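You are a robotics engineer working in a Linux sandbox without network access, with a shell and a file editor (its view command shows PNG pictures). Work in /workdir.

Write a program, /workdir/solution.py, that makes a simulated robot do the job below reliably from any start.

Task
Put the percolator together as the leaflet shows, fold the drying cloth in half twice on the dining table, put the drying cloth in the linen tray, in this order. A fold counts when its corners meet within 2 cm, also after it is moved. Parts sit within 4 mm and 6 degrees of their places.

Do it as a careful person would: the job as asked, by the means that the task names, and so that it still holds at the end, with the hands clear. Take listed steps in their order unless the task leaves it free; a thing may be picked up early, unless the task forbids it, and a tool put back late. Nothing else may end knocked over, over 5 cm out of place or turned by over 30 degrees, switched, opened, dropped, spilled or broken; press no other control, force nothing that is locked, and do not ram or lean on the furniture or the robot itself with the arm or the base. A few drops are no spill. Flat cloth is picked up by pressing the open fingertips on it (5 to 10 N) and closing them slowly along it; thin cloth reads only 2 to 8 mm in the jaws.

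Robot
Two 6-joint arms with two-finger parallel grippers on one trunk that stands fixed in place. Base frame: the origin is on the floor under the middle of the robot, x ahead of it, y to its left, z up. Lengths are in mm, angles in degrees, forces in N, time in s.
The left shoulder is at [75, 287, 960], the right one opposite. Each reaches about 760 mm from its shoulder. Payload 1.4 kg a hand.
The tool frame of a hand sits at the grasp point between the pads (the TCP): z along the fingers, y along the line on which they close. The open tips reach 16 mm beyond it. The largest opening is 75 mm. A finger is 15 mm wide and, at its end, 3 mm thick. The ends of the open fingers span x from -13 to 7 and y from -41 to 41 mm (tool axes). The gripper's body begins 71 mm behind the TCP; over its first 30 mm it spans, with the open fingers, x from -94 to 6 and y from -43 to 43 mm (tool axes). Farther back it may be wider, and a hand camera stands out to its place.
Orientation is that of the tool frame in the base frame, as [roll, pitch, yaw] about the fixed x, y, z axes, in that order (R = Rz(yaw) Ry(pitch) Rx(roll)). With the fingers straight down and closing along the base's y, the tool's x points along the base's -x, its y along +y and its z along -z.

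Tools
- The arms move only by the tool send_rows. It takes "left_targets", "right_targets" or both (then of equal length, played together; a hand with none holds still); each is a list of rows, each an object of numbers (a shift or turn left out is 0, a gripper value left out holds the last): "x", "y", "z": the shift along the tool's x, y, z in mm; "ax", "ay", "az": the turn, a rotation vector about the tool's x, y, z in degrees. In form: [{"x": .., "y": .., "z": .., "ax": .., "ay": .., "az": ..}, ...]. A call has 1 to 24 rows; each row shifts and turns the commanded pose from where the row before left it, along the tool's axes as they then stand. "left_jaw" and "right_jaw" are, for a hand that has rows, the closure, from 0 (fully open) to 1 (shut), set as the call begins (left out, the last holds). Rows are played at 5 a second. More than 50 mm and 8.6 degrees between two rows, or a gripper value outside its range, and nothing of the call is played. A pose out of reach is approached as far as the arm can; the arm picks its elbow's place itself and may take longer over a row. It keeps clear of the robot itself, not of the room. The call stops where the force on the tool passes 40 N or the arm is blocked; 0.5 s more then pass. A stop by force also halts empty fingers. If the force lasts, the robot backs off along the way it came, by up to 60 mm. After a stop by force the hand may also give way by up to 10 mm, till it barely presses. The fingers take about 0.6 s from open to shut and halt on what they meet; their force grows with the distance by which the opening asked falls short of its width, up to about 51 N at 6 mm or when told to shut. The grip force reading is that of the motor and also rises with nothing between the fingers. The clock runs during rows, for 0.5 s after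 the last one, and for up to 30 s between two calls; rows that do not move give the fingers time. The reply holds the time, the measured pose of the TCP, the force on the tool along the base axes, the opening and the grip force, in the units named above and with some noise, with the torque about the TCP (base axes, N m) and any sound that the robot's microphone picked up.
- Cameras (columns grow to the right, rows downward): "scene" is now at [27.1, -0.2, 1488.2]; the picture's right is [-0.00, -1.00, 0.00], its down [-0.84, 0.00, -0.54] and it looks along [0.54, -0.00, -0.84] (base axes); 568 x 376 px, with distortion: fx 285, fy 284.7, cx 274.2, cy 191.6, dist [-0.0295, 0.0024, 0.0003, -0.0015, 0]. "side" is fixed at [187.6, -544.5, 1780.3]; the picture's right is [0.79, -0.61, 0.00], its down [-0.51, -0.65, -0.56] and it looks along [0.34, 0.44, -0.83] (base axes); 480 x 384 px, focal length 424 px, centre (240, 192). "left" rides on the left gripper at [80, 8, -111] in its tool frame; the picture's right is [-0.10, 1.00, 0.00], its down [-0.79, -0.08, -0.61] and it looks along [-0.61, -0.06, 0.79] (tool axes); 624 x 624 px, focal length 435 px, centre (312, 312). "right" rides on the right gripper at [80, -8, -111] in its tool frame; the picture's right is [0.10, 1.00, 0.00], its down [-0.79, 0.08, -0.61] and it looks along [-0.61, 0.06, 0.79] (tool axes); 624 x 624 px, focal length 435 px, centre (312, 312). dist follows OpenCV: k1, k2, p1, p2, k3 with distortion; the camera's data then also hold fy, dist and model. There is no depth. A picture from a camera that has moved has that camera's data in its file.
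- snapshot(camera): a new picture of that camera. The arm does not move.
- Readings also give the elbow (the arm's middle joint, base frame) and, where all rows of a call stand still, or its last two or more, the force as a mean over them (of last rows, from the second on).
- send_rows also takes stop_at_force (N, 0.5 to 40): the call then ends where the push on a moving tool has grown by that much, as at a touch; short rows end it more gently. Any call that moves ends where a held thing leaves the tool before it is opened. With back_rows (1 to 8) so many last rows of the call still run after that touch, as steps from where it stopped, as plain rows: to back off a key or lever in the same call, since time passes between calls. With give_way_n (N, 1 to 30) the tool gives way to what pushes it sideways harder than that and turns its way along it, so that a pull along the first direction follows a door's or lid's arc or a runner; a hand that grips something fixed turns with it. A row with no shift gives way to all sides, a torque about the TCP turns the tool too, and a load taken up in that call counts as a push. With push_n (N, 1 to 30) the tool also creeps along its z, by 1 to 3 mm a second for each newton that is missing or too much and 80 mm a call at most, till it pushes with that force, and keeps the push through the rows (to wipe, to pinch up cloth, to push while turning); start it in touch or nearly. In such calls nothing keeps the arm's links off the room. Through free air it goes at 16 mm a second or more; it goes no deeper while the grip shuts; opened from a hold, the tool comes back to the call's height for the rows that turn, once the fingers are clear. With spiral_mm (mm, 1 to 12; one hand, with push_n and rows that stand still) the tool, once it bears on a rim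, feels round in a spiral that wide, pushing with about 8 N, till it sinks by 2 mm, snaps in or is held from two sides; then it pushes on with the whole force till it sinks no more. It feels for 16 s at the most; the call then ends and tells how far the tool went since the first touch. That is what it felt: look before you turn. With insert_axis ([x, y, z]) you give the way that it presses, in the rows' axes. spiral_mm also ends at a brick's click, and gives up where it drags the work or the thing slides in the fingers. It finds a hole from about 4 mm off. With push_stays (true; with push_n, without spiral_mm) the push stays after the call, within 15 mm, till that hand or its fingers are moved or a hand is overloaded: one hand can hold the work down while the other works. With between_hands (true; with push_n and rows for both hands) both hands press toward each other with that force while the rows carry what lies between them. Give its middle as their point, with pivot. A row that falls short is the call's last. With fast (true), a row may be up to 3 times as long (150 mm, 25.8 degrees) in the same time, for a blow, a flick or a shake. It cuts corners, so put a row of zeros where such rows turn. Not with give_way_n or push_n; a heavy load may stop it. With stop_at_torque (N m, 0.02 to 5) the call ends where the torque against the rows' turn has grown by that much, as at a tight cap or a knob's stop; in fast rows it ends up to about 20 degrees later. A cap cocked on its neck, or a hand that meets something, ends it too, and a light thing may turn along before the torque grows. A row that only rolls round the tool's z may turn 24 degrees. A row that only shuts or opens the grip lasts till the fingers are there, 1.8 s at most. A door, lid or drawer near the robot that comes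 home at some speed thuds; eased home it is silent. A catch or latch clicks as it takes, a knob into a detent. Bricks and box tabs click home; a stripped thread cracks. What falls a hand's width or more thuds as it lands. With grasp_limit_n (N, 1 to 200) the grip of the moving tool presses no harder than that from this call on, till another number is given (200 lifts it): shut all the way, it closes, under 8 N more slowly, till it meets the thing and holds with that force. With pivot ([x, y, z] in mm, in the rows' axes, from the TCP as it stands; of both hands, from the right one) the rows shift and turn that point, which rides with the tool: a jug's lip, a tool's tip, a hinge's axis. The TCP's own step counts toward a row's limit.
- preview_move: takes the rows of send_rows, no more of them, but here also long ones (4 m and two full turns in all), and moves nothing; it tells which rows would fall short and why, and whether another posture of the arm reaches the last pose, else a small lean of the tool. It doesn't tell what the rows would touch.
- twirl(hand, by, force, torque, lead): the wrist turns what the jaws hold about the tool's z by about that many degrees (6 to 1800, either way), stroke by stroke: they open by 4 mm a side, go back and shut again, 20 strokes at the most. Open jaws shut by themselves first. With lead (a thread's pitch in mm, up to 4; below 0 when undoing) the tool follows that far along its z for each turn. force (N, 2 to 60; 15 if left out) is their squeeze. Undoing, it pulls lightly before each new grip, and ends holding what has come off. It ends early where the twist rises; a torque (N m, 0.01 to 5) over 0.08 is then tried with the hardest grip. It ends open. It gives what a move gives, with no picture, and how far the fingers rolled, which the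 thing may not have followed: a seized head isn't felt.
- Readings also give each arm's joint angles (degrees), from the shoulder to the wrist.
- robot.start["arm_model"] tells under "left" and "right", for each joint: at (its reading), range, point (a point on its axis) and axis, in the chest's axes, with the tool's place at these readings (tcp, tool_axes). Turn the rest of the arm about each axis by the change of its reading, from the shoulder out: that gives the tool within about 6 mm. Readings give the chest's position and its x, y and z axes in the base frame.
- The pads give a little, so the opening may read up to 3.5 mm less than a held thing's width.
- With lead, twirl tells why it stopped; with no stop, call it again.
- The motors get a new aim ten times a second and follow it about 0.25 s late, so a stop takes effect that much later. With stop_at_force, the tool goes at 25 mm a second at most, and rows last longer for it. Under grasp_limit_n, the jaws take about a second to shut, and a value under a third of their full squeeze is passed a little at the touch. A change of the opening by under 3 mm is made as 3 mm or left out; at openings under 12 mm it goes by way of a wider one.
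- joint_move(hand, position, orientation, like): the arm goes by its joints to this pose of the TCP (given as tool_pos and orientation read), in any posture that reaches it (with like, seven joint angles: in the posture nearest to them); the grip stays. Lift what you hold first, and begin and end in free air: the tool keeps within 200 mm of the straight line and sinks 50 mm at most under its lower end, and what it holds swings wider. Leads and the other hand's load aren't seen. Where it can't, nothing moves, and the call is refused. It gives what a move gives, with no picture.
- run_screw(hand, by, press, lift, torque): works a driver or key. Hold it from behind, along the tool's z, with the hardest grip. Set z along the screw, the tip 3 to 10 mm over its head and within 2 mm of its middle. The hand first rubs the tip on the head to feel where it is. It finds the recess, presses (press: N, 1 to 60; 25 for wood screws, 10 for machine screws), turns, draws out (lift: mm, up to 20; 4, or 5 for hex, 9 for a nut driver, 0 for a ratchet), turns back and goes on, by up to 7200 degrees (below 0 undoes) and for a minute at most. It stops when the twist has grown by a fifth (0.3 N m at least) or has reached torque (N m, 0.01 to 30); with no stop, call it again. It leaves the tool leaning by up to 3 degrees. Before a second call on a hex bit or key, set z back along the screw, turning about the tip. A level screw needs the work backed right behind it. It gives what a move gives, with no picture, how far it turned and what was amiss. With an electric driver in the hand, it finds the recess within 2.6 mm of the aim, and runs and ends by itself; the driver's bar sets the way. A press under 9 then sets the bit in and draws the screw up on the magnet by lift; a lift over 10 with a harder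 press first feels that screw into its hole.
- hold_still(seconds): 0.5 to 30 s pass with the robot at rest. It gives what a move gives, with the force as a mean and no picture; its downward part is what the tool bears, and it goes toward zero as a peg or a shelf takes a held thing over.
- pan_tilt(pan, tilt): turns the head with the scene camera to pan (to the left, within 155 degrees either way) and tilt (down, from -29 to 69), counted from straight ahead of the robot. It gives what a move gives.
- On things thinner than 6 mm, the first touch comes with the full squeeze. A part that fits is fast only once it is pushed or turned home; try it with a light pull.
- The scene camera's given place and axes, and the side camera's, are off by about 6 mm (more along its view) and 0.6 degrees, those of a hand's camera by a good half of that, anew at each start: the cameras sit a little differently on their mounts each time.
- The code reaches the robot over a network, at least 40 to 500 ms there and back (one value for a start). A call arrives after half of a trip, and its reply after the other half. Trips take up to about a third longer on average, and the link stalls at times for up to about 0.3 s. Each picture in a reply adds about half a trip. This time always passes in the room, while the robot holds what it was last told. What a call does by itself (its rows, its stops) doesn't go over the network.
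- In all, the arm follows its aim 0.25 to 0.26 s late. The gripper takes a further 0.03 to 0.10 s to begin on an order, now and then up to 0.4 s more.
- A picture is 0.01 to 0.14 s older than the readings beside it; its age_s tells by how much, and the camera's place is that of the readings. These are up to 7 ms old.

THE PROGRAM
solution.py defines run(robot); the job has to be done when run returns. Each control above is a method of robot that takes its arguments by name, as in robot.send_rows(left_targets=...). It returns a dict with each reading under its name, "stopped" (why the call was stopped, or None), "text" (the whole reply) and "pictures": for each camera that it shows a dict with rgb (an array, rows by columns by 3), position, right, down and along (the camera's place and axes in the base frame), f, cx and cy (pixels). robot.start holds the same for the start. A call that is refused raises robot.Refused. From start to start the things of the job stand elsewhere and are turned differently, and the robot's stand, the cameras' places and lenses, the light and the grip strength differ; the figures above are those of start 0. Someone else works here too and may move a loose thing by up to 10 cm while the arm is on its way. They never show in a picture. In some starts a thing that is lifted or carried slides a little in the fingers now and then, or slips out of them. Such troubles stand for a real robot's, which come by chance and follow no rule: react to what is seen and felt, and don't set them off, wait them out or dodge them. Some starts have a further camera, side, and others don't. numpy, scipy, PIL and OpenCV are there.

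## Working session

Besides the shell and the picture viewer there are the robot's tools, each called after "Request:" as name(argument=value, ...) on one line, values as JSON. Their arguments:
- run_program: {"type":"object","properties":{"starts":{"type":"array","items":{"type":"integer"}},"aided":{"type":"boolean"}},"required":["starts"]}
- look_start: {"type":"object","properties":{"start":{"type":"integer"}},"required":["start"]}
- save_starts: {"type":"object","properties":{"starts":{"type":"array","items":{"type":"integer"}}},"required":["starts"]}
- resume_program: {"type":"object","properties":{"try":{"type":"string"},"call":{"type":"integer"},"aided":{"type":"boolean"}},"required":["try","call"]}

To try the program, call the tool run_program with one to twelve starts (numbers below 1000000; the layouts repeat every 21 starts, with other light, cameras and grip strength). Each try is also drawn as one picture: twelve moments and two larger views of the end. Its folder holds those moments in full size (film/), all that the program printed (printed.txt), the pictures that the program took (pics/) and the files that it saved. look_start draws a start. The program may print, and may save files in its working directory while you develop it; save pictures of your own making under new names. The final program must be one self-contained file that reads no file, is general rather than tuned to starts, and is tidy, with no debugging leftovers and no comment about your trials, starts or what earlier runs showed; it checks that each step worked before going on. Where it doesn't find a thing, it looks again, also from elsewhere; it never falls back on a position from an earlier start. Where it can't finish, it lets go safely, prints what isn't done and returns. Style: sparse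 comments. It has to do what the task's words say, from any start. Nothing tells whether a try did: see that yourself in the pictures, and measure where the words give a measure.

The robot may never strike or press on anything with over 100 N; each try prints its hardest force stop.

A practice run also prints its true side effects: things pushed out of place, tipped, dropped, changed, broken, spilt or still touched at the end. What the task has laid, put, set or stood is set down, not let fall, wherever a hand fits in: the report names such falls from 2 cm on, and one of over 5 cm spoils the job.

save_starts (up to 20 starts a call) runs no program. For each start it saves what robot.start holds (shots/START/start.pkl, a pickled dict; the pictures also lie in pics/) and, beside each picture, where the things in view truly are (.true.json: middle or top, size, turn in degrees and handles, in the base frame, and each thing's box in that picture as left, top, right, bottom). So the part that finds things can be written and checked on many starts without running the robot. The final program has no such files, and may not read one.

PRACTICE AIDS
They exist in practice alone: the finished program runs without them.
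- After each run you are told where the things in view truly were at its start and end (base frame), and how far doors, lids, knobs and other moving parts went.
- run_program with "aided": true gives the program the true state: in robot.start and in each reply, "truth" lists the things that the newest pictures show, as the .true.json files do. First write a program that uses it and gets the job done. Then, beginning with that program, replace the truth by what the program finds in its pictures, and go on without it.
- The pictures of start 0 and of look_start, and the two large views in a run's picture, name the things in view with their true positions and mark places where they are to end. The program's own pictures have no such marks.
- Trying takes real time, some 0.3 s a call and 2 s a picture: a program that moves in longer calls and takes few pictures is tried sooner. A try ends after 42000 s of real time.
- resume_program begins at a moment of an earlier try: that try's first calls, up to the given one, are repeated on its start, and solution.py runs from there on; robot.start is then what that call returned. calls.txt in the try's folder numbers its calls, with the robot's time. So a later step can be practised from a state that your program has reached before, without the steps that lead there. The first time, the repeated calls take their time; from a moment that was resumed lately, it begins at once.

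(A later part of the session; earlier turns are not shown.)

```bash
cd /workdir && cat dev/src/b_vision.py
```

```text
class Shape:
    """A body of revolution: its section (radius, height), the corners that show as rims, the sides as outlines."""

    GRAIN = 4

    def __init__(self, section, rims, sides):
        self.section, self.rims, self.sides = np.array(section, float), rims, sides
        self.radius, self.height = self.section.max(0)
        solid = np.zeros((int(self.height + 20) * self.GRAIN, int(self.radius + 10) * self.GRAIN), np.uint8)
        cv2.fillPoly(solid, [np.int32((self.section + [0, 10]) * self.GRAIN * 16)], 1, shift=4)
        self.field = np.float32(distance_transform_edt(1 - solid) - distance_transform_edt(solid)) / self.GRAIN

    def distance(self, points):
        r, z = np.hypot(points[..., 0], points[..., 1]), points[..., 2] + 10
        column = np.minimum(r * self.GRAIN + 0.5, self.field.shape[1] - 1).astype(int)
        row = np.clip(z * self.GRAIN + 0.5, 0, len(self.field) - 1).astype(int)
        return self.field[row, column] + np.maximum(np.hypot(r - column / self.GRAIN, z - row / self.GRAIN) - 0.2, 0)

    def marks(self):
        """Points on the body, with sign 1, and on the table before and beside it, with sign -1."""
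        outline = polyline(self.section, 0.5)
        weights, turns = np.cumsum(outline[:, 0]), level(np.arange(48) * 137.5)
        r, z = outline[np.searchsorted(weights, (np.arange(48) + 0.5) / 48 * weights[-1])].T
        body, ring = 0.85 * r[:, None] * turns + z[:, None] * UP, (1.15 * self.radius + 6) * level(np.linspace(65, 295, 16))
        return np.vstack([body, ring]), np.r_[np.ones(48), -np.ones(16)]

    def edges(self, eye, step):
        """Points and tangents of the edges for a camera at eye."""
        reach, toward = np.hypot(eye[0], eye[1]) + 1e-6, np.arctan2(eye[1], eye[0])
        slopes, found = np.diff(self.section, axis=0), []
        for k in self.rims:
            r, z = self.section[abs(k)]
            angles = np.linspace(0, 2 * np.pi, max(12, int(2 * np.pi * r / step)), endpoint=False)
            if k < 0:
                lit = [dz * (reach * np.cos(angles - toward) - r) - dr * (eye[2] - z) for dr, dz in slopes[-k - 1:-k + 1]]
                angles = angles[lit[0] * lit[1] < 0]
            found += [(r, z, a, 0, 0, 1) for a in angles]
        for k in self.sides:
            (r, z), (dr, dz) = self.section[k], slopes[k]
            graze, count = (r + dr / dz * (eye[2] - z)) / reach, max(1, int(np.hypot(dr, dz) / step))
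            if abs(graze) < 1:
                found += [(r + t * dr, z + t * dz, toward + side * np.arccos(graze), dr, dz, 0)
                          for t in (np.arange(count) + 0.5) / count for side in (-1, 1)]
        r, z, a, dr, dz, da = np.array(found).T
        c, s = np.cos(a), np.sin(a)
        return np.c_[r * c, r * s, z], unit(np.c_[dr * c - da * s, dr * s + da * c, dz])

    def hides(self, points, eye):
        rays, middle, size = unit(eye - points), UP * self.height / 2, np.hypot(self.radius, self.height / 2)
        along = ((middle - points) * rays).sum(1)
        near = (norm(points + along[:, None] * rays - middle) < size) & (along > -size) & (along < norm(eye - points))
        steps = np.maximum(along[near, None] + np.arange(-size, size, 1.2), 0.9)
        near[near] = (self.distance(points[near, None] + steps[..., None] * rays[near, None]) < -0.3).any(1)
        return near


SHAPES = {
    "pot": Shape([(0, 0), (47.1, 0), (47.1, 114.8), (44, 114.8), (44, 4), (0, 4)], [1, 2, 3], [1]),
    "stem": Shape([(0, 0), (41.3, 0), (41.6, 2.8), (4.9, 11.5), (4.9, 46), (10.8, 46), (11, 50.3), (4.95, 50.4), (5.05, 127.3),
                   (3.55, 130.7), (0, 130.7)], [1, 2, 5, 6, 9], [2, 3, 5, 7, 8]),
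    "spring": Shape([(7, 0), (8.3, 0.4), (8.45, 1), (8.45, 17.4), (7.9, 18.4), (6.9, 19.1), (6.35, 18.6), (6, 17.6), (5.7, 1.3),
                     (7, 0)], [-1, -2, -3, -4, -5, -6, -7], [2]),
    "cup": Shape([(5.4, 0), (29.1, 0), (29.1, 40), (26, 40), (26, 3), (8.7, 3), (8.7, 38), (5.4, 38), (5.4, 0)], [1, 2, 3, 6, 7], [1]),
    "plate": Shape([(5.35, 0), (29.4, 0), (29.5, 3.15), (11, 3.1), (11, 14.05), (5.35, 14.05), (5.35, 0)], [1, 2, 3, 4, 5], [3]),
    "lid": Shape([(39, 0), (42.2, 0), (42.2, 6.5), (47.2, 6.1), (48, 9.85), (14.37, 32.55), (14.55, 45.95), (10.1, 45.95),
                  (10, 33), (0, 33), (0, 30), (12, 30), (39, 11)], [1, -3, 4, 5, 6, 7], [1, 4, 5]),
    "knob": Shape([(0, 0), (9, 0), (9.85, 1.1), (9.85, 8.3), (14.2, 8.5), (14.8, 11.5), (13.97, 21.8), (9.75, 28.3), (0, 29.5)],
                  [-1, -2, -4, -5, -6, -7], [1, 2, 4, 5, 6]),
}


# Mean and spread of each thing's colour, as View.tints counts it.
TINTS = {
    "table": [(0, 0, -0.1), (0.1, 0.13, 0.45)],
    "pot": [(0.27, 0.32, -0.9), (0.16, 0.13, 0.6)],
    "stem": [(0.13, 0.15, -0.3), (0.08, 0.08, 0.6)],
    "spring": [(-0.36, -0.36, -0.85), (0.16, 0.2, 0.45)],
    "cup": [(0.11, 0.12, -1.2), (0.12, 0.12, 0.5)],
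    "plate": [(-0.15, -0.62, -0.4), (0.13, 0.25, 0.6)],
    "lid": [(0.36, 0.4, -0.7), (0.18, 0.15, 0.5)],
    "knob": [(-0.37, -0.54, -0.35), (0.13, 0.22, 0.4)],
}


class Part:
    """One part of the percolator: standing on the table, riding in a hand or seated on another part."""

    def __init__(self, name, belief):
        self.name, self.belief, self.shape = name, belief, SHAPES[name]
        self.carrier, self.hold, self.frame, self.pivot = None, None, EYE, 0.0
        self.known = self.sure = False
        belief.reset(name, 0, np.ones(5))

    @property
    def seated(self):
        return isinstance(self.carrier, Part)

    def put(self, place, spread, carrier=None):
        """Its place counts in the room, or from the foot of the part that carries it."""
        self.carrier, self.frame, self.pivot, self.known = carrier, EYE, 0.0, True
        self.belief.reset(self.name, np.r_[place, 0, 0], [spread, spread, 0.1] + [(0.25 if carrier else 0.03) * DEG] * 2)

    def attach(self, arm):
        """From here on its place counts from the TCP, in upright axes with y along the jaws' travel."""
        (p, R), (tool_p, tool_R) = self.pose(), arm.pose()
        ahead = unit(np.cross(tool_R[:, 1], R[:, 2]))
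        axis = R[:, 2] if self.name == "knob" else np.cross(ahead, tool_R[:, 1])
        self.carrier, self.frame = arm, tool_R.T @ np.c_[ahead, np.cross(axis, ahead), axis]
        self.pivot, self.hold = (tool_p - p) @ axis, np.r_[(p - tool_p) @ ahead, 0, 0, 0, 0]
        self.belief.reset(self.name, self.hold, np.zeros(5))

    def anchor(self):
        p, R = self.carrier.pose() if self.carrier else (np.zeros(3), EYE)
        return p + R @ self.frame @ self.belief[self.name][:3], R @ self.frame

    def pose(self):
        p, R = self.anchor()
        R = R @ rot(np.r_[self.belief[self.name][3:], 0])
        return p - self.pivot * R[:, 2], R

    def at(self, height=0.0):
        p, R = self.pose()
        return p + height * R[:, 2]

    def twist(self):
        own = self.belief.place(self.name, twists(*self.anchor())[:, :5])
        return own + self.carrier.twist() if self.carrier else own

    def edges(self, eye, step):
        return self.shape.edges(eye, step)

    def hides(self, points, eye):
        p, R = self.pose()
        return self.shape.hides((points - p) @ R, (eye - p) @ R)


class Flat:
    """A thing that lies flat on the table."""

    def __init__(self, name, belief):
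        self.name, self.belief, self.known = name, belief, False
        belief.reset(name, 0, np.ones(3))

    def put(self, place, yaw, spread):
        self.known = True
        self.belief.reset(self.name, [*place[:2], yaw * DEG], [spread, spread, spread / 250])

    def pose(self):
        x, y, yaw = self.belief[self.name]
        return np.array([x, y, TABLE]), rot(UP * yaw)

    def at(self, *offset):
        p, R = self.pose()
        return p + R @ offset

    def twist(self):
        return self.belief.place(self.name, twists(self.pose()[0], EYE)[:, [0, 1, 5]])


class Cloth(Flat):
    """The drying cloth, or the part of it that lies on top. Its stripes run along its y; they and its ends are wavy."""

    HALF = np.array([140.5, 201.5])
    STRIPES = np.clip(38.5 * np.arange(8)[:, None] - [152.1, 130.6], -138.7, None)
    WAVE = np.arange(-200, 201, 40), [-2.5, 0, 2.6, 2.4, 2.2, 5.6, 9.1, 7.3, 2.5, 0.6, 3.2]
    BOW = STRIPES.mean(1), [-0.5, 2.3, 7.3, 10.3, 8.6, 6.5, 6, 4.5]
    CORNER = np.array([140.7, -199.3, 0])

    def unwaved(self, x, y):
        return x - np.interp(y + 0.156 * x, *self.WAVE), y - np.interp(x, *self.BOW)

    def dark(self, x, y):
        x, y = self.unwaved(x, y)
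        return ((self.STRIPES[:, 0] < x[..., None]) & (x[..., None] < self.STRIPES[:, 1])).any(-1) & (np.abs(y) < self.HALF[1])

    def edges(self, eye, step):
        """Points and tangents round the bands that are being fitted, clockwise."""
        points = []
        for (near, far), ends in itertools.product(self.bands, (-1, 1)):
            side, end = far if ends > 0 else near, ends * self.HALF[1]
            points += [(side, y, 0, -ends, 0) for y in np.arange(-180, 191, 10)]
            points += [(x, end + np.interp(x, *self.BOW), ends, 0, 0) for x in np.arange(near + 5, far - 4, 3)]
        x, y, *tangents = np.array([point for point in points if self.span[0] < point[1] < self.span[1]]).T
        return np.c_[x + np.interp(y + 0.156 * x, *self.WAVE), y, self.height + 0 * x], np.array(tangents).T

    def align(self, view, covers, prior, mask, errors, bands, span=(-250, 250), height=1.0):
        """Fit these bands to a mask. Gives the share of their edges that are in place."""
        self.bands, self.span, self.height = bands, span, height
        field = np.float32(distance_transform_edt(1 - mask) - distance_transform_edt(mask))
        field -= 0.5 * np.sign(field) + 1.0
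        for error in errors:
            outline = Outline(view, self, covers)
            if len(outline.points) < 16:
                return 0.0
            pixels, normals, motion, twist = outline.projected()
            moves = np.einsum("nk,nkt->nt", normals, motion)
            scale = norm(moves[:, :3])
            offsets = sample(field, pixels[None])[0] / scale
            weights = np.sqrt(min(1, 30 / len(pixels)) / (error ** 2 + offsets ** 2))
            self.belief.update(prior, moves * (weights / scale)[:, None] @ twist, offsets * weights)
        return np.mean(np.abs(offsets) < 2.5)

    def fit(self, view, covers):
        """Fit the open cloth to a picture, by its outline and then by its stripes."""
        teal, hull, prior = view.teal(), np.zeros(view.size[::-1], np.uint8), self.belief.save()
        pixels = np.argwhere(teal)[:, ::-1]
        pixels = pixels[(np.abs((view.cast(pixels) - self.pose()[0]) @ self.pose()[1])[:, :2] < self.HALF + 60).all(1)]
        if len(pixels) < 500:
            return 0.0
        cv2.fillPoly(hull, [cv2.convexHull(np.int32(pixels))], 1)
        self.align(view, covers, prior, hull, (12, 8, 5, 4), [self.STRIPES.ravel()[[0, -1]]])
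        match = self.align(view, covers, prior, teal, (3, 2, 1.2, 1.2), self.STRIPES)
        if match < MATCH:
            self.belief.restore(prior)
        return match

    def strays(self, view):
        """The share of the dark stripes in a picture that lies beside the open cloth's place."""
        p, R = self.pose()
        beyond = (np.abs((view.cloth() - p) @ R)[:, :2] - self.HALF).max(1)
        return np.sum((beyond > 18) & (beyond < 110)) / (np.sum(beyond < 110) + 500)

    def flap_marks(self, half, height):
        """Points round the free corner that lies on top: of the far half (1) after one fold, of the near (-1) after two."""
        points = grid(np.arange(-115, 30, 4), np.arange(-30, 100, 6), [height]).reshape(-1, 3)
        return points, np.where(self.dark(*(half * (points + self.CORNER)).T[:2]), 1.0, -1.0)

    def fit_flap(self, view, covers, half, corner, yaw, height):
        """Fit the layer on top, from a guess at its free corner. Gives that corner, the layer's axes and the match."""
        self.put(corner - rot(UP * yaw * DEG) @ self.CORNER, yaw + 90 * (1 - half), 6)
        bands = self.STRIPES[4:] if half > 0 else self.STRIPES[:3]
        match = self.align(view, covers, self.belief.save(), view.teal(), (4, 3, 2, 1.2, 1.2), bands,
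                           sorted([-250 * half, -105 * half]), height)
        return self.at(*half * self.CORNER), rot(UP * heading(half * self.pose()[1][:, 0]) * DEG), match


class Tray(Flat):
    """The linen tray; its x runs along its length."""

    HALF, WALL, FLOOR, HEIGHT = np.array([135.0, 105.0]), 8.0, 7.0, 30.0

    def ring(self, beyond, height, step):
        x, y = self.HALF + beyond
        return polyline([(x, y, height), (-x, y, height), (-x, -y, height), (x, -y, height), (x, y, height)], step)

    def marks(self):
        rim, outside = self.ring(-self.WALL / 2, self.HEIGHT, 30), self.ring(16, self.HEIGHT / 2, 30)
        return np.vstack([rim, outside]), np.r_[np.ones(len(rim)), -np.ones(len(outside))]

    def edges(self, eye, step):
        points, tangents = [], []
        for axis, sign in itertools.product((0, 1), (-1, 1)):
            out, along, half = sign * EYE[axis], EYE[1 - axis], self.HALF[axis]
            lines = [(half, self.HEIGHT), (half - self.WALL, self.HEIGHT),
                     (half, 0) if eye @ out > half else (half - self.WALL, self.FLOOR)]
            for (reach, height), t in itertools.product(lines, np.arange(20, self.HALF[1 - axis] - 20, 3 * step)):
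                points += [reach * out + height * UP + side * t * along for side in (-1, 1)]
                tangents += [along, along]
        return np.array(points), np.array(tangents)


class Leaflet:
    """The board that leans at the back of the table, given by the middle of its foot."""

    HALF, LENGTH, SLOPE = 210.0, 305.0, np.array([0.515, 0, 0.857])

    def __init__(self, foot, yaw):
        self.foot, self.R = foot, rot(UP * yaw * DEG)

    @classmethod
    def marks(cls):
        """Points on its nine drawings, with sign 1, and between them, with sign -1."""
        cells = [(across, up) for across in range(-3, 4) for up in range(1, 7) if (across, up) != (2, 6)]
        return (np.array([65 * across * EYE[1] + 44 * up * cls.SLOPE for across, up in cells]),
                np.array([1.0 if across % 2 == 0 and up % 2 else -1.0 for across, up in cells]))

    def hides(self, points, eye):
        axes = self.R @ np.c_[self.SLOPE, EYE[1], np.cross(EYE[1], self.SLOPE)]
        points, eye = (points - self.foot) @ axes, (eye - self.foot) @ axes
        share = eye[2] / np.minimum(eye[2] - points[:, 2:], -1e-3)
        hit = eye + share * (points - eye)
        return (share[:, 0] < 1) & (np.abs(hit[:, 1]) < self.HALF + 5) & (hit[:, 0] < self.LENGTH + 10)

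    def distance(self, points):
        x, y, z = np.moveaxis((points - self.foot) @ self.R, -1, 0)
        board = np.max([self.SLOPE[0] * z - self.SLOPE[2] * x, -x, z - self.LENGTH * self.SLOPE[2], 0 * x], 0)
        return np.minimum(np.hypot(board, np.maximum(np.abs(y) - self.HALF, 0)) - 5, 200 - x)


class Fingers:
    """The fingers as a camera sees them; y counts outward from a finger's inner face."""

    LINES = [
        (1, [(5.37, 2.32, 16), (5.2, 5.01, 1.75), (5.49, 7.26, -12.1), (5.59, 15.14, -31.31), (5.63, 24.36, -53.47)]),
        (1, [(4.52, -0.07, 15.33), (-4.97, -0.1, 15.29)]),
        (1, [(-6.53, -0.09, 14.44), (-13.73, -0.08, 6.82), (-19.43, -0.02, 0.46), (-28.02, 0.44, -9.86),
             (-39.26, 1.16, -22.54), (-49.12, 0.83, -39.35)]),
        (-1, [(5.45, 2.66, 16), (5.35, 5.24, 2.3), (5.51, 7.76, -12.33), (5.57, 14.37, -28.24), (5.57, 22.08, -46.59)]),
        (-1, [(4.47, 0.28, 15.17), (-5.03, 0.26, 15.15)]),
        (-1, [(-6.02, 0.2, 14.03), (-13.03, 0.23, 6.59), (-18.71, 0.31, 0.54), (-26.8, 0.77, -9.66)]),
    ]
    DEPTHS = [-70, -57, -45, -31, -22, -12, 0, 14, 16]
    THICKNESS = [26, 26, 21, 15, 11.5, 7.5, 5.3, 2.9, 2.6]
    FAR_SIDE = [-94, -94, -62, -45, -39, -30, -19.5, -6.5, -5]

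    def __init__(self, arm):
        self.arm, self.name = arm, "fingers"
        self.pose, self.twist = arm.pose, arm.twist

    def edges(self, eye, step):
        points, tangents = [], []
        for side, line in self.LINES:
            line = (np.array(line) + [0, self.arm.width / 2, 0]) * [1, side * self.arm.mirror, 1]
            for a, b in zip(line, line[1:]):
                count = int(norm(b - a) / 1.5)
                points += [a + (b - a) * (k + 0.5) / count for k in range(count)]
                tangents += [b - a] * count
        return np.array(points), unit(np.array(tangents))

    def hides(self, points, eye):
        p, R = self.pose()
        points, eye = (points - p) @ R, (eye - p) @ R
        z = np.arange(17.0, -63, -1.5)
        share = (z - eye[2]) / np.maximum(points[:, 2:] - eye[2], 1e-3)
        x, y = (eye[k] + share * (points[:, k:k + 1] - eye[k]) for k in (0, 1))
        y = np.abs(y) - self.arm.width / 2
        inside = ((y > -0.4) & (y < np.interp(z, self.DEPTHS, self.THICKNESS) + 1.5) & (x < 6.5)
                  & (x > np.interp(z, self.DEPTHS, self.FAR_SIDE) - 1.5) & (share < 1))
        return inside.any(1) | (x[:, -1] < 9)


class View:
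    """One picture, with its camera's pose as it is believed to be."""

    def __init__(self, picture, name, belief, arm=None):
        self.name, self.belief, self.arm = name, belief, arm
        self.f, self.centre = picture["f"], np.array([picture["cx"], picture["cy"]]) - 0.5
        self.given, self.rgb = picture_pose(picture), np.asarray(picture["rgb"], np.uint8)
        if "dist" in picture:
            lens = np.array([[self.f, 0, self.centre[0]], [0, picture.get("fy", self.f), self.centre[1]], [0, 0, 1]])
            ideal = np.array([[self.f, 0, self.centre[0]], [0, self.f, self.centre[1]], [0, 0, 1]])
            maps = cv2.initUndistortRectifyMap(lens, np.array(picture["dist"], float), EYE, ideal,
                                               self.rgb.shape[1::-1], cv2.CV_32FC1)
            self.rgb = cv2.remap(self.rgb, *maps, cv2.INTER_CUBIC, borderMode=cv2.BORDER_REPLICATE)
        self.size = np.array(self.rgb.shape[1::-1])
        self.image = cv2.GaussianBlur(np.sqrt(self.rgb.astype(np.float32) + 8) * 16, (0, 0), 0.7)
        self.maps = {}
        if arm:
            arm.R = self.given[1] @ arm.mount[1].T
            arm.p = self.given[0] - arm.R @ arm.mount[0]
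            belief.reset(arm.side + " play", 0, arm.PLAY)
        elif name not in belief.index:
            belief.reset(name, 0, [5, 5, 8] + [0.6 * DEG] * 3)

    def pose(self):
        if self.arm:
            (p, R), error = self.arm.pose(), self.belief[self.name + " mount"]
            return p + R @ (self.arm.mount[0] + error[:3]), R @ rot(error[3:]) @ self.arm.mount[1]
        (p, R), error = self.given, self.belief[self.name]
        return p + R @ error[:3], R @ rot(error[3:])

    def twist(self):
        if self.arm:
            own = twists(self.pose()[0], self.arm.pose()[1])
            return self.arm.twist() + self.belief.place(self.name + " mount", own)
        return self.belief.place(self.name, twists(*self.pose()))

    def project(self, points):
        p, R = self.pose()
        seen = (points - p) @ R
        return seen[..., :2] / np.maximum(seen[..., 2:], 1) * self.f + self.centre

    def cast(self, pixels, height=TABLE):
        """Where the rays through these pixels meet a level plane."""
        p, R = self.pose()
        rays = (np.asarray(pixels) - self.centre) / self.f @ R[:, :2].T + R[:, 2]
        return p + rays * (height - p[2]) / np.minimum(rays[..., 2:], -1e-3)

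    def shows(self, pixels, margin=5):
        return ((pixels > margin) & (pixels < self.size - 1 - margin)).all(-1)

    def motion(self, points):
        """How the pixels of these points move per unit of twist: n x 2 x 6."""
        p, R = self.pose()
        seen = (points - p) @ R
        depth = np.maximum(seen[:, 2], 1)[:, None, None]
        shift = (R.T[:2] - seen[:, :2, None] / depth * R[:, 2]) * self.f / depth
        return np.concatenate([shift, np.cross(points[:, None], shift)], -1)

    def free(self):
        """1 for the pixels that the camera's own hand leaves free."""
        if "free" not in self.maps:
            pixels = grid(*(np.arange(4.0, size, 8) for size in self.size))
            hidden = np.zeros(pixels.shape[:2], bool)
            if self.arm:
                hidden = Fingers(self.arm).hides(self.cast(pixels.reshape(-1, 2)), self.pose()[0]).reshape(hidden.shape)
            self.maps["free"] = cv2.resize(cv2.erode(np.float32(~hidden.T), None), tuple(map(int, self.size)))
        return self.maps["free"]

    def tints(self):
        """Logs of green to red, of blue to green and of the brightness, less those of the table top."""
        if "tints" not in self.maps:
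            r, g, b = np.log(cv2.GaussianBlur(self.rgb.astype(np.float32) + 8, (0, 0), 0.7)).transpose(2, 0, 1)
            tints, wood = np.dstack([g - r, b - g, (r + g + b) / 3]), np.array([-0.04, -0.08, 5.1])
            pixels = self.project(grid(np.arange(290, 660, 8), np.arange(-380, 560, 8), [TABLE]).reshape(1, -1, 3))
            seen = sample(tints, pixels)[self.shows(pixels) & (sample(self.free(), pixels) > 0.9)]
            seen = seen[(np.abs(seen - wood) < [0.2, 0.25, 0.8]).all(1)]
            self.maps["tints"] = tints - np.float32(np.median(np.vstack([seen, [wood] * 20]), 0))
        return self.maps["tints"]

    def likeness(self, name):
        """How much each pixel has this thing's colour, from 0 to 1."""
        tint, spread = np.float32(TINTS[name])
        return np.exp(-0.5 * np.square((self.tints() - tint) / spread).sum(2))

    def teal(self):
        tints = self.tints()
        return cv2.morphologyEx(np.uint8((tints[..., 0] > 0.42) & (tints[..., 1] < 0.5 * tints[..., 0] + 0.05)), cv2.MORPH_OPEN, np.ones((2, 2)))

    def cloth(self, height=TABLE + 2):
        """The points of the cloth's dark stripes, taken to lie at this height."""
        return self.cast(np.argwhere(self.teal())[:, ::-1], height)

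    def match(self, tone, marks, places, yaws, floor):
        """For each place and yaw: how well a tone picture follows the signs of the marks, from -1 to 1."""
        points, signs = marks
        pixels = self.project(places[:, None] + points @ rot(np.multiply.outer(yaws * DEG, UP)).swapaxes(-1, -2))
        values, weights = sample(np.dstack([tone, self.free()]), pixels).transpose(2, 0, 1)
        weights = weights * self.shows(pixels, 1)
        shares = [weights[:, signs == sign].mean(1) + 1e-6 for sign in (1, -1)]
        high, low = ((values * weights)[:, signs == sign].mean(1) / share for sign, share in zip((1, -1), shares))
        scatter = (np.square(values - np.where(signs > 0, high[:, None], low[:, None])) * weights).mean(1)
        contrast = (high - low) / np.sqrt((high - low) ** 2 + 4 * scatter + floor ** 2)
        return contrast * np.clip(2 * np.minimum(*shares) - 0.4, 0, 1)

    def directions(self, blur):
        """Edge strength by doubled angle, as two channels."""
        if blur not in self.maps:
            smooth = cv2.GaussianBlur(self.image, (0, 0), min(0.6 * blur, 1.3))
            gx, gy = cv2.Sobel(smooth, -1, 1, 0) / 8, cv2.Sobel(smooth, -1, 0, 1) / 8
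            xx, xy, yy = (gx * gx).mean(2), (gx * gy).mean(2), (gy * gy).mean(2)
            field = np.dstack([xx - yy, 2 * xy]) / (xx + yy + 9)[..., None]
            self.maps[blur] = cv2.GaussianBlur(field, (0, 0), 0.6 * blur) if blur > 1.5 else field
        return self.maps[blur]

    def nearest_edges(self, pixels, normals, reach):
        """Offsets along the normals to the best edge within reach, and the edges' strength from 0 to 1."""
        steps = np.arange(-reach - 1.5, reach + 1.6, 0.5)
        line = pixels[:, None] + steps[:, None] * normals[:, None]
        sideways = normals[:, None, ::-1] * [-1.2, 1.2]
        profile = sum(sample(self.image, line + k * sideways, cv2.INTER_CUBIC) for k in (-1, 0, 1)) / 3
        slope = np.sqrt(np.square(profile[:, 2:] - profile[:, :-2]).mean(2))
        middle = slope[:, 1:-1]
        merit = ((middle > slope[:, :-2]) & (middle >= slope[:, 2:])) * middle / (middle + 8)
        best, rows = (merit * np.exp(-0.5 * (steps[2:-2] / (0.6 * reach)) ** 2)).argmax(1), np.arange(len(pixels))
        a, b, c = (slope[rows, best + k] for k in range(3))
        offsets = steps[best + 2] + np.clip(0.25 * (a - c) / np.minimum(a - 2 * b + c, -1e-6), -0.5, 0.5)
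        return offsets, (merit[rows, best] > 0) * np.clip((b - 2) / 8, 0, 1)


def sample(image, pixels, how=cv2.INTER_LINEAR):
    return cv2.remap(image, pixels.astype(np.float32), None, how, borderMode=cv2.BORDER_REPLICATE)


class Outline:
    """The edges of one body that a view should show."""

    def __init__(self, view, body, covers):
        self.view, self.body = view, body
        (p, R), eye = body.pose(), view.pose()[0]
        points, tangents = body.edges((eye - p) @ R, max(norm(eye - p) - 40, 60) * 3.2 / view.f)
        world = points @ R.T + p
        seen = view.shows(view.project(world)) & ((world - eye) @ view.pose()[1][:, 2] > 25)
        for cover in covers:
            seen[seen] = ~cover.hides(world[seen], eye)
        self.points, self.tangents = points[seen], tangents[seen]

    def projected(self):
        p, R = self.body.pose()
        world = self.points @ R.T + p
        pixels = self.view.project(world)
        along = unit(self.view.project(world + 0.1 * self.tangents @ R.T) - pixels)
        return pixels, along[:, ::-1] * [-1, 1], self.view.motion(world), self.body.twist() - self.view.twist()

    def lock(self, belief):
        """Search all poses that the belief allows, from coarse to fine, and move its mean to the best."""
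        pixels, normals, motion, twist = self.projected()
        pick = slice(None, None, 1 + len(pixels) // 130)
        pixels, normals, motion = pixels[pick], normals[pick], motion[pick].reshape(-1, 6)
        values, vectors = np.linalg.eigh(belief.cov)
        root = vectors * np.sqrt(np.maximum(values, 0))
        u, s, vt = np.linalg.svd(motion @ twist @ root, full_matrices=False)
        modes, spread = (u * s)[:, :6].T.reshape(6, -1, 2), s[:6] / np.sqrt(len(pixels))
        doubled = np.c_[normals[:, 0] ** 2 - normals[:, 1] ** 2, 2 * normals.prod(1)]
        blurs = [b for b in (24, 12, 6, 3, 1.5) if np.prod(1 + 2 * np.floor(3.5 * spread / b + 0.3)) < 15000] or [24]
        best, spans = np.zeros((1, 6)), np.floor(3.5 * spread / blurs[-1] + 0.3)
        for blur in [b for b in (24, 12, 6, 3, 1.5) if b <= blurs[-1]]:
            grid = itertools.product(*(np.arange(-n, n + 1) * blur / (s + 1e-9) for n, s in zip(spans, spread)))
            tries = (best[:, None] + np.array(list(grid))).reshape(-1, 6)[:32000]
            field = sample(self.view.directions(blur), pixels + np.tensordot(tries, modes, 1))
            merit = np.einsum("tnk,nk->t", field, doubled) / len(pixels) * np.exp(-0.015 * np.square(tries).sum(1))
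            best, spans = tries[np.argsort(-merit)[:20]], 1.0 * (spread > blur / 6)
        belief.mean = belief.mean + root @ vt[:6].T @ best[0]

    def measure(self, reach):
        """Rows and misses for the filter, and the share of the edges that lie where they should."""
        pixels, normals, motion, twist = self.projected()
        offsets, strength = self.view.nearest_edges(pixels, normals, reach)
        weights = strength / np.sqrt(1 + (offsets / (0.25 * reach)) ** 2)
        weights *= np.sqrt(min(1, 30 / (np.square(weights).sum() + 1e-9))) / 0.35
        moves = np.einsum("nk,nkt->nt", normals, motion) * weights[:, None]
        table = np.c_[moves @ twist, offsets * weights]
        # A body may look a little thicker or thinner than it is, which must not be taken for depth.
        swell = 0.2 * (moves[:, :3] * (unit(self.points * [1, 1, 0]) @ self.body.pose()[1].T)).sum(1)
        table -= (1 - 1 / np.sqrt(1 + swell @ swell)) * np.outer(unit(swell), unit(swell) @ table)
        return table[:, :-1], table[:, -1], np.mean(np.minimum(1, 3 * strength) * (np.abs(offsets) < 0.9))


def refine(belief, prior, outlines, reaches):
    for reach in reaches:
        rows, misses, shares = zip(*(outline.measure(reach) for outline in outlines))
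        belief.update(prior, np.vstack(rows), np.hstack(misses))
    return shares


def track(view, bodies, covers, lock=True):
    """Fit these bodies to the picture and learn from it. Gives each body's match: None where it is out of sight."""
    belief, matches, found = view.belief, {}, []
    first = belief.save()
    for body in bodies:
        prior, outline = belief.save(), Outline(view, body, covers)
        matches[body.name] = None
        if len(outline.points) >= 16 and lock:
            outline.lock(belief)
            outline = Outline(view, body, covers)
        if len(outline.points) >= 16:
            matches[body.name] = refine(belief, prior, [outline], (4, 3, 2, 2))[0]
        if (matches[body.name] or 0) > MATCH:
            found.append(outline)
        else:
            belief.restore(prior)
    if len(found) > 1:
        refine(belief, first, found, (2, 2))
    return matches
```

```bash
cd /workdir && cat dev/src/c_room.py dev/src/d_drive.py dev/src/e_find.py
```

```text
def box_distance(points, middle, half, yaw=0.0):
    beyond = np.abs((points - middle) @ rot(UP * yaw * DEG)) - half
    return norm(np.maximum(beyond, 0)) + np.minimum(beyond.max(-1), 0)


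def hand_balls(arm, width):
    """Balls (x, y, z, radius) that outline a hand in its tool frame."""
    balls = []
    for z, side in itertools.product(np.r_[16:-50:-4, -57, -63, -69], (-1, 1)):
        thick, far = (np.interp(z, Fingers.DEPTHS, v) for v in (Fingers.THICKNESS, Fingers.FAR_SIDE))
        corners = [(5.4, thick), (far, 0), (far, thick)] + [(5.4, 0), (far / 3, thick), (far / 1.5, thick)] * int(z % 12 == 4 or z < -50)
        balls += [(x, side * (width / 2 + y), z, 0) for x, y in corners]
    balls += [(x, y, -76, 10) for x in (-86, -65, -44, -23, -2) for y in (-36, -12, 12, 36)]
    balls += [(x, y, -102, 16) for x in (-80, -44, -8) for y in (-30, 30)]
    balls += [(-44, 0, -125, 36), (-44, 0, -165, 36), (5, 0, -130, 13), (30, 0, -130, 13), (55, 0, -130, 13)]
    return np.array(balls + [(87, -9 * arm.mirror, -123, 20)])


class Room:
    """What stands about, for keeping the arms clear of it."""

    def __init__(self, belief):
        self.parts = {name: Part(name, belief) for name in SHAPES}
        self.arms = {}
        self.pot_yaw, self.leaflet, self.tray = 0.0, None, Tray("tray", belief)

    def standing(self):
        return [part for part in self.parts.values() if part.known and not isinstance(part.carrier, Arm)]

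    def distance(self, points, skip=()):
        """From these points to the nearest thing other than the table."""
        gaps = [box_distance(points, [0, 0, 600], [162, 470, 268])]
        for part in self.standing():
            if part not in skip:
                p, R = part.pose()
                gaps.append(part.shape.distance((points - p) @ R))
        if self.parts["pot"].known:
            x, y, z = np.moveaxis((points - self.parts["pot"].at()) @ rot(UP * self.pot_yaw * DEG), -1, 0)
            wings = np.hypot(np.maximum(np.abs(x) - 85, 0), np.maximum(np.abs(z - 68) - 39, 0))
            gaps.append(np.hypot(np.hypot(wings, np.maximum(52 - np.abs(x), 0)), y) - 8)
        if self.leaflet:
            gaps.append(self.leaflet.distance(points))
        if self.tray.known and self.tray not in skip:
            p, R = self.tray.pose()
            gaps.append(box_distance(points, p, np.r_[Tray.HALF, Tray.HEIGHT], heading(R[:, 0])))
        return np.min(gaps, 0)

    def balls(self, arm, q, width=None, load=True):
        """Centres and radii of the balls that outline an arm and its load, for a batch of joint angles."""
        p, R, axes, joints = arm.true_chain(q)
        balls = hand_balls(arm, arm.width if width is None else width)
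        if load and arm.load:
            (tool_p, tool_R), (load_p, load_R) = arm.pose(), arm.load.pose()
            skin = np.array([r * level(yaw) + z * UP for r, z in arm.load.shape.section if z == 0 or r > 20
                             for yaw in range(0, 360, 45)])
            balls = np.vstack([balls, np.c_[(skin @ load_R.T + load_p - tool_p) @ tool_R, np.zeros(len(skin))]])
        links = np.concatenate([joints[..., 3:5, :], joints[..., 4:5, :] - 25 * axes[..., 4:5, :] * arm.mirror,
                                (joints[..., 2:3, :] + 2 * joints[..., 3:4, :]) / 3], -2)
        centres = np.concatenate([balls[:, :3] @ R.swapaxes(-1, -2) + p[..., None, :], links], -2)
        return centres, np.r_[balls[:, 3], 45, 38, 38, 42]

    def clearance(self, arm, q, width=None, skip=(), load=True, table=0.0):
        """Least gap between an arm and all else; the fingers' gap to the table counts as greater by `table`."""
        centres, radii = self.balls(arm, q, width, load)
        gaps = np.minimum(self.distance(centres, skip), centres[..., 2] - TABLE + table * (radii == 0)) - radii
        gaps = np.minimum(gaps, norm((centres - arm.base)[..., :2]) - radii - 32 + np.maximum(centres[..., 2] - 1050, 0))
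        other = self.arms["left" if arm.side == "right" else "right"]
        theirs, their_radii = self.balls(other, other.q)
        big, their_big = radii > 15, their_radii > 15
        apart = norm(centres[..., big, None, :] - theirs[their_big]) - radii[big, None] - their_radii[their_big]
        return np.minimum(gaps.min(-1), apart.min((-1, -2)) - 25)

    def route(self, arm, goal, margin=20.0):
        """Joint angles from here to the goal, by way of raised poses where the direct way is not clear."""
        ends, stops = np.array([arm.q, goal]), []
        for q in ends:
            p, R = arm.true_chain(q)[:2]
            inward = unit((arm.base - p) * [1, 1, 0])
            shifts = [up * UP + back * inward for up in (30, 70, 120, 180, 250) for back in (0, 50, 120)]
            stops.append([q] + list(arm.solve(p + np.array(shifts), R, lever=25)[0]))
        allowed = np.minimum(self.clearance(arm, ends) - 0.5, margin)
        tips, known = arm.true_chain(ends)[0], {}

        def leg(a, b):
            if (a, b) not in known:
                first, last = stops[a[0]][a[1]], stops[b[0]][b[1]]
                qs = np.linspace(first, last, int(np.abs(last - first).max() / 0.03) + 2)
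                away = norm(arm.true_chain(qs)[0][:, None] - tips)
                wanted = np.minimum((allowed + 0.25 * np.maximum(away - 25, 0)).min(1), margin)
                known[a, b] = (self.clearance(arm, qs) - wanted).min(), qs
            return known[a, b]

        places = [arm.true_chain(np.array(qs))[0] for qs in stops]
        ways = sorted(itertools.product(range(len(stops[0])), repeat=2), key=lambda w: norm(
            np.diff([tips[0], places[0][w[0]], places[1][w[1]], tips[1]], axis=0)).sum())
        best = -np.inf, None
        for i, j in ways:
            legs, worst = [((0, 0), (0, i)), ((1, j), (1, 0)), ((0, i), (1, j))], np.inf
            for a, b in legs:
                worst = min(worst, leg(a, b)[0]) if worst > best[0] else worst
            if worst > best[0]:
                best = worst, np.vstack([leg(*legs[k])[1] for k in (0, 2, 1)])
            if worst >= 0:
                break
        LOG("route", i, j, round(best[0], 1), allowed)  #D
        if best[0] < -0.8 * margin:
            raise Trouble(f"no clear way for the {arm.side} arm")
        return best[1]


def between(start, goal, step, turn=7.5, count=1):
    """Poses along the straight way to the goal, at most a step and a turn apart."""
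    swing = rotvec(goal[1] @ start[1].T)
    count = max(count, int(max(norm(goal[0] - start[0]) / step, norm(swing) / DEG / turn)) + 1)
    return [(start[0] + (goal[0] - start[0]) * k / count, rot(swing * k / count) @ start[1]) for k in range(1, count + 1)]


class Driver:
    """Moves the arms in true coordinates and takes the pictures."""

    def __init__(self, robot):
        self.robot, self.belief = robot, Belief()
        self.room = Room(self.belief)
        self.room.arms = self.arms = {side: Arm(side, robot.start, self.belief) for side in ("left", "right")}
        self.left, self.right, self.parts = self.arms["left"], self.arms["right"], self.room.parts
        self.cloth = Cloth("cloth", self.belief)
        self.fingers = {side: Fingers(arm) for side, arm in self.arms.items()}

    def take(self, reply, moved=()):
        cut_short = reply["stopped"] or "short" in reply["text"]
        for arm in self.arms.values():
            arm.read(reply)
            if cut_short and arm in moved:
                arm.aim = arm.p, arm.R
        self.reply = reply; _LOG[2] += 1  #D
        if "short" in reply["text"]: LOG("SHORT", " | ".join(l for l in reply["text"].splitlines() if "short" in l)[:600])  #D
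        if reply["stopped"]: LOG("STOP", reply["stopped"])  #D
        LOG("   t", reply["time"], *[(a.side[0], a.pose()[0].round(1), (a.p - a.aim[0]).round(1), a.force, a.width) for a in moved], level=2)  #D
        return reply["stopped"]

    def play(self, paths, rest=1, **options):
        """Send the arms through these poses, given as the readings count; says why they stopped, if they did."""
        count, rows = max(map(len, paths.values())) + rest, {}
        for arm, path in paths.items():
            path = [arm.aim] + list(path)
            path += path[-1:] * (count + 1 - len(path))
            rows[arm] = [(dict(zip(("x", "y", "z", "ax", "ay", "az"),
                                   map(float, np.r_[(b[0] - a[0]) @ a[1], rotvec(a[1].T @ b[1]) / DEG]))), b)
                         for a, b in zip(path, path[1:])]
        for k in range(0, count, 24):
            for arm in rows:
                arm.aim = rows[arm][k:k + 24][-1][1]
            targets = {arm.side + "_targets": [row for row, _ in rows[arm][k:k + 24]] for arm in rows}
            stopped = self.take(self.robot.send_rows(**targets, **options), rows)
            if stopped:
                return stopped
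        return None

    def glide(self, arm, p, R, step=30.0, **options):
        """Straight to a true pose."""
        return self.play({arm: between(arm.aim, arm.reading_for(p, R), step)}, **options)

    def nudge(self, arm, shift, turn=np.zeros(3), step=20.0, via=(), **options):
        """Shift the commanded pose, by way of points given from the end."""
        end, R, path = arm.aim[0] + shift, rot(turn) @ arm.aim[1], [arm.aim]
        for offset in [*via, 0]:
            path += between(path[-1], (end + offset, R), step)
        return self.play({arm: path[1:]}, **options)

    def settle(self, arm, p, R, within=1.0, tries=4):
        for _ in range(tries):
            now_p, now_R = arm.pose()
            turn = rotvec(R @ now_R.T)
            if norm(p - now_p) < within and norm(turn) < within * DEG or self.nudge(arm, p - now_p, turn):
                return

    def travel(self, arm, p, R, lever=200.0):
        """To a true pose by a clear way."""
        qs = self.room.route(arm, arm.solve(p, R, lever)[0])
        poses, path, step = list(zip(*arm.chain(qs)[:2])), [arm.aim], 32 if arm.load else 45
        for pose, after in zip(poses, poses[1:] + [None]):
            if after is None or len(between(path[-1], after, step)) > 1:
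                path += between(path[-1], pose, step + 3, 8.3)
        stopped = self.play({arm: path[1:]}, rest=2)
        if stopped:
            raise Trouble(f"the {arm.side} arm was stopped on its way: {stopped}")
        if norm(arm.aim[0] - arm.p) > 7 or norm(rotvec(arm.aim[1] @ arm.R.T)) > 2.5 * DEG:
            LOG("RESYNC", arm.aim[0] - arm.p, rotvec(arm.aim[1] @ arm.R.T) / DEG)  #D
            arm.aim = arm.p, arm.R

    def park(self, arm):
        p = np.array([190, -520 * arm.mirror, 1020.0])
        if norm(arm.pose()[0] - p) > 30:
            self.travel(arm, p, facing(-55 * arm.mirror, 5))

    def jaws(self, arm, width, rest=3, **options):
        return self.play({arm: []}, rest, **{arm.side + "_jaw": float(np.clip(1 - width / 75, 0, 1))}, **options)

    def view(self, camera):
        reply = self.robot.snapshot(camera=camera)
        NOTE(reply); STATE(self, camera, reply["pictures"][camera])  #D
        return View(reply["pictures"][camera], camera, self.belief, self.arms.get(camera))

    def covers(self, view):
        things = [part for part in self.parts.values() if part.known] + [self.room.leaflet, self.fingers.get(view.name)]
        return [thing for thing in things if thing]

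    def calibrate(self, arm):
        """Find how the hand's camera sits, from its own fingers."""
        for width in (75, 24, 48):
            self.jaws(arm, width, rest=5)
            view = self.view(arm.side)
            match = track(view, [self.fingers[arm.side]], [])
            LOG("calibrate", arm.side, match, self.belief[arm.side + " mount"])  #D


BY_SIZE = ("pot", "lid", "cup", "plate", "stem", "knob", "spring")
SPOTS = grid(np.arange(190, 860, 4), np.arange(-660, 240, 4), [TABLE]).reshape(-1, 3)


class Finder(Driver):
    """Finds the things on the table, and finds them again when they have been moved."""

    def __init__(self, robot):
        super().__init__(robot)
        self.scene, self.pot_votes, self.first_places = None, np.zeros(36), []

    def survey(self):
        for arm in self.arms.values():
            self.park(arm)
            self.calibrate(arm)
        self.overview()
        for name in BY_SIZE:
            if not self.parts[name].sure:
                self.locate(self.parts[name])
        self.first_places = [part.at() for part in self.parts.values()]
        track(self.scene, self.loose(), self.covers(self.scene))
        self.find_furniture(self.scene)

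    def overview(self):
        self.park(self.right)
        self.scene = self.view("scene")
        self.find_furniture(self.scene)
        for part in self.loose():
            if not part.sure:
                self.search(self.scene, part)
        self.vote_on_pot(self.scene)
        SHOW(self, self.scene, self.loose(), {})  #D

    def loose(self):
        return [self.parts[name] for name in BY_SIZE if not self.parts[name].carrier]

    def stack(self):
        return [self.parts[name] for name in BY_SIZE if self.parts[name].seated or name == "pot"]

    def find_furniture(self, view):
        """Find the leaflet and the tray; tells whether the tray was seen."""
        tints, tray = view.tints(), self.room.tray
        foot, yaw, score = self.sweep(view, -np.clip(tints[..., 2], -1.2, 0.3), Leaflet.marks(), (480, 820), (-300, 400), range(-20, 21, 10), 0.1)
        LOG("leaflet", foot, yaw, score)  #D
        if score > 0.7:
            self.room.leaflet = Leaflet(foot, yaw)
        warmth = np.clip(-tints[..., 0] - tints[..., 1], -0.05, 0.5)
        place, yaw, score = self.sweep(view, warmth, tray.marks(), (280, 740), (100, 760), range(-90, 90, 10), 0.05)
        LOG("tray", place, yaw, score)  #D
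        if score > 0.45:
            tray.put(place, yaw, 8)
            match = track(view, [tray], [])
            LOG("tray fit", match, self.belief["tray"], TRUE("tray"))  #D
        return score > 0.45

    @staticmethod
    def sweep(view, tone, marks, xs, ys, yaws, floor):
        """The place and yaw at which the marks fit best, coarsely and then finely."""
        xs, ys = np.arange(*xs, 12), np.arange(*ys, 12)
        for blur in (2.0, 1.5):
            tries, smooth = grid(xs, ys, [TABLE]).reshape(-1, 3), cv2.GaussianBlur(tone, (0, 0), blur)
            scores = np.array([view.match(smooth, marks, tries, yaw, floor) for yaw in yaws])
            k, i = np.unravel_index(scores.argmax(), scores.shape)
            place, yaw = tries[i], yaws[k]
            xs, ys, yaws = place[0] + np.arange(-15, 16, 3), place[1] + np.arange(-15, 16, 3), yaw + np.arange(-8, 9, 2)
        return place, yaw, scores.max()

    @staticmethod
    def colour_fit(view, part, places):
        tone = view.likeness(part.name) - view.likeness("table")
        return view.match(tone, part.shape.marks(), places, heading(places - view.pose()[0]), 0.8)

    def follow(self, view, parts):
        """Fit these parts to a picture. Once the lid hides the pot, it speaks for it."""
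        lid = self.parts["lid"]
        covered = lid.seated and lid.carrier in parts
        matches = track(view, [lid] * covered + [part for part in parts if not (covered and part is lid)], self.covers(view))
        if covered and (matches["lid"] or 0) > (matches["pot"] or 0):
            matches["pot"] = matches["lid"]
        return matches

    def search(self, view, part):
        """Look for a part anywhere in a picture: its colour proposes places, its edges decide."""
        eye, pixels = view.pose()[0], view.project(SPOTS + part.shape.height / 4 * UP)
        glow = cv2.dilate(view.likeness(part.name) * view.free(), None, iterations=4)
        coloured = view.shows(pixels) & (sample(glow, pixels.reshape(2, -1, 2)).ravel() > 0.4)
        places, behind = SPOTS[coloured], view.cast(pixels[coloured])
        others = [cover for cover in self.covers(view) if cover not in (self.stack() if part.name == "pot" else [part])]
        for other in others:
            free = ~other.hides(behind, eye)
            if other in self.room.standing():
                free &= norm((places - other.at())[:, :2]) > other.shape.radius + part.shape.radius - 8
            places, behind = places[free], behind[free]
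        if not len(places):
            return False
        scores, before, known, best = self.colour_fit(view, part, places), self.belief.save(), part.known, (0, None)
        for _ in range(4):
            place, score = places[scores.argmax()], scores.max()
            if score < (0.5 if view.arm else 0.3):
                break
            scores[norm(places - place) < part.shape.radius + 12] = 0
            part.put(place, 40)
            middle = part.at(part.shape.height / 2)
            sight = view.motion(middle[None])[0] @ (part.twist() - view.twist())
            self.belief.update(self.belief.save(), sight * norm(middle - eye) / view.f / (2 + part.shape.height / 40), np.zeros(2))
            match = self.follow(view, [part])[part.name] or 0
            LOG("    candidate", part.name, place[:2], score, match)  #D
            if match > 0.62 and match + score > best[0]:
                best = match + score, self.belief.save()
            self.belief.restore(before)
        part.known = known or bool(best[0])
        if best[0]:
            self.belief.restore(best[1])
            self.belief.loosen([part.name], [1, 1, 0, 0, 0])
            part.sure = bool(view.arm)
            LOG("found", part.name, view.name, part.at())  #D
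            if part.name == "pot":
                self.pot_votes *= 0
        return bool(best[0])

    def vote_on_pot(self, view):
        """Which way spout and handle stand out, from all pictures so far."""
        pot, eye = self.parts["pot"], view.pose()[0]
        if pot.known:
            wings = polyline([(66, 0, 45), (76, 0, 62), (76, 0, 92)], 6)
            points = np.vstack([wings, wings * [-1, 1, 1]]) @ rot(np.outer(np.arange(36) * 5 * DEG, UP)).swapaxes(-1, -2) + pot.at()
            pixels = view.project(points)
            counted = view.shows(pixels) & (sample(view.free(), pixels) > 0.9)
            for part in self.room.standing():
                counted[counted] = ~part.hides(view.cast(pixels[counted]), eye)
            tone = cv2.dilate(np.maximum(view.likeness("pot"), view.tints()[..., 2] < -1.2), None)
            self.pot_votes += ((sample(tone, pixels) - 0.4) * counted).sum(1)
            self.room.pot_yaw = 5.0 * self.pot_votes.argmax()

    def scan(self, view, wanted=None):
        """Fit all loose parts to a hand's picture, and search it for those that are not where they were."""
        parts = [part for part in self.loose() if part.sure]
        for part in parts:
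            self.belief.loosen([part.name], [0.4, 0.4, 0, 0, 0])
        matches = self.follow(view, parts)
        for part in self.loose():
            match = matches.get(part.name)
            if match is not None and match < MATCH and self.in_plain_sight(view, part):
                LOG("DOUBT", part.name, match)  #D
                part.sure = False
            if (not part.sure or part is wanted and (match or 0) < MATCH) and self.search(view, part):
                matches[part.name] = 1.0
        for part in self.loose():
            if part.known and not part.sure and part.name not in matches:
                before, match = self.belief.save(), self.follow(view, [part])[part.name] or 0
                part.sure = match > 0.75 and self.colour_fit(view, part, part.at()[None])[0] > 0.2
                if part.sure:
                    matches[part.name] = match
                else:
                    self.belief.restore(before)
        SHOW(self, view, self.loose(), matches)  #D
        if (matches.get("pot") or 0) > MATCH:
            self.vote_on_pot(view)
        return matches

    def in_plain_sight(self, view, part):
        points = part.shape.marks()[0][:48] + part.at()
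        seen = view.shows(view.project(points))
        for cover in self.covers(view):
            if cover is not part:
                seen[seen] = ~cover.hides(points[seen], view.pose()[0])
        return seen.mean() > 0.7

    def lookout(self, arm, target, swing=0.0, height=185.0):
        """A picture from where this hand's camera has a clear view of the target."""
        swings, pitches = grid(np.arange(-60, 61, 15), np.arange(-14, 56, 8)).reshape(-1, 2).T
        R = facing(heading(target - arm.base) + swings, pitches)
        p = target + height * R[..., 2] / R[:, 2:, 2]
        q, miss = arm.solve(p, R)
        cost = (np.abs(swings - swing) + np.abs(pitches - 10) + 1000 * (miss > 1)
                + 10 * np.maximum(35 - self.room.clearance(arm, q), 0))
        rim = target + 12 * level(np.arange(0, 360, 90)) + 4 * UP
        for part in self.room.standing():
            if norm((part.at() - target)[:2]) > 25:
                cost += [150 * part.hides(rim, eye).mean() for eye in p + R @ arm.mount[0]]
        self.travel(arm, p[cost.argmin()], R[cost.argmin()])
        return self.view(arm.side)

    def locate(self, part):
        """Make sure of where a part stands, looking from more and more places."""
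        part.sure = False
        for attempt in range(3):
            for swing in (0, 45, -45):
                if part.known and not part.sure:
                    self.scan(self.lookout(self.right, part.at() * [1, 1, 0] + TABLE * UP, swing), part)
            if part.sure:
                return
            part.known, pot = part.name == "pot" and part.known, self.parts["pot"]
            if attempt == 1:
                middle = pot.at() if pot.known else self.right.base * [0, 1, 0] + [450, 0, TABLE]
                for yaw, swing in ((0, 45), (-40, -45), (40, 45), (-100, 0), (180, 0), (110, 0)):
                    self.scan(self.lookout(self.right, middle + 150 * level(yaw), swing), part)
                    if part.sure:
                        return
            elif attempt == 0:
                self.overview()
        raise Trouble(f"the {part.name} was not found")
```

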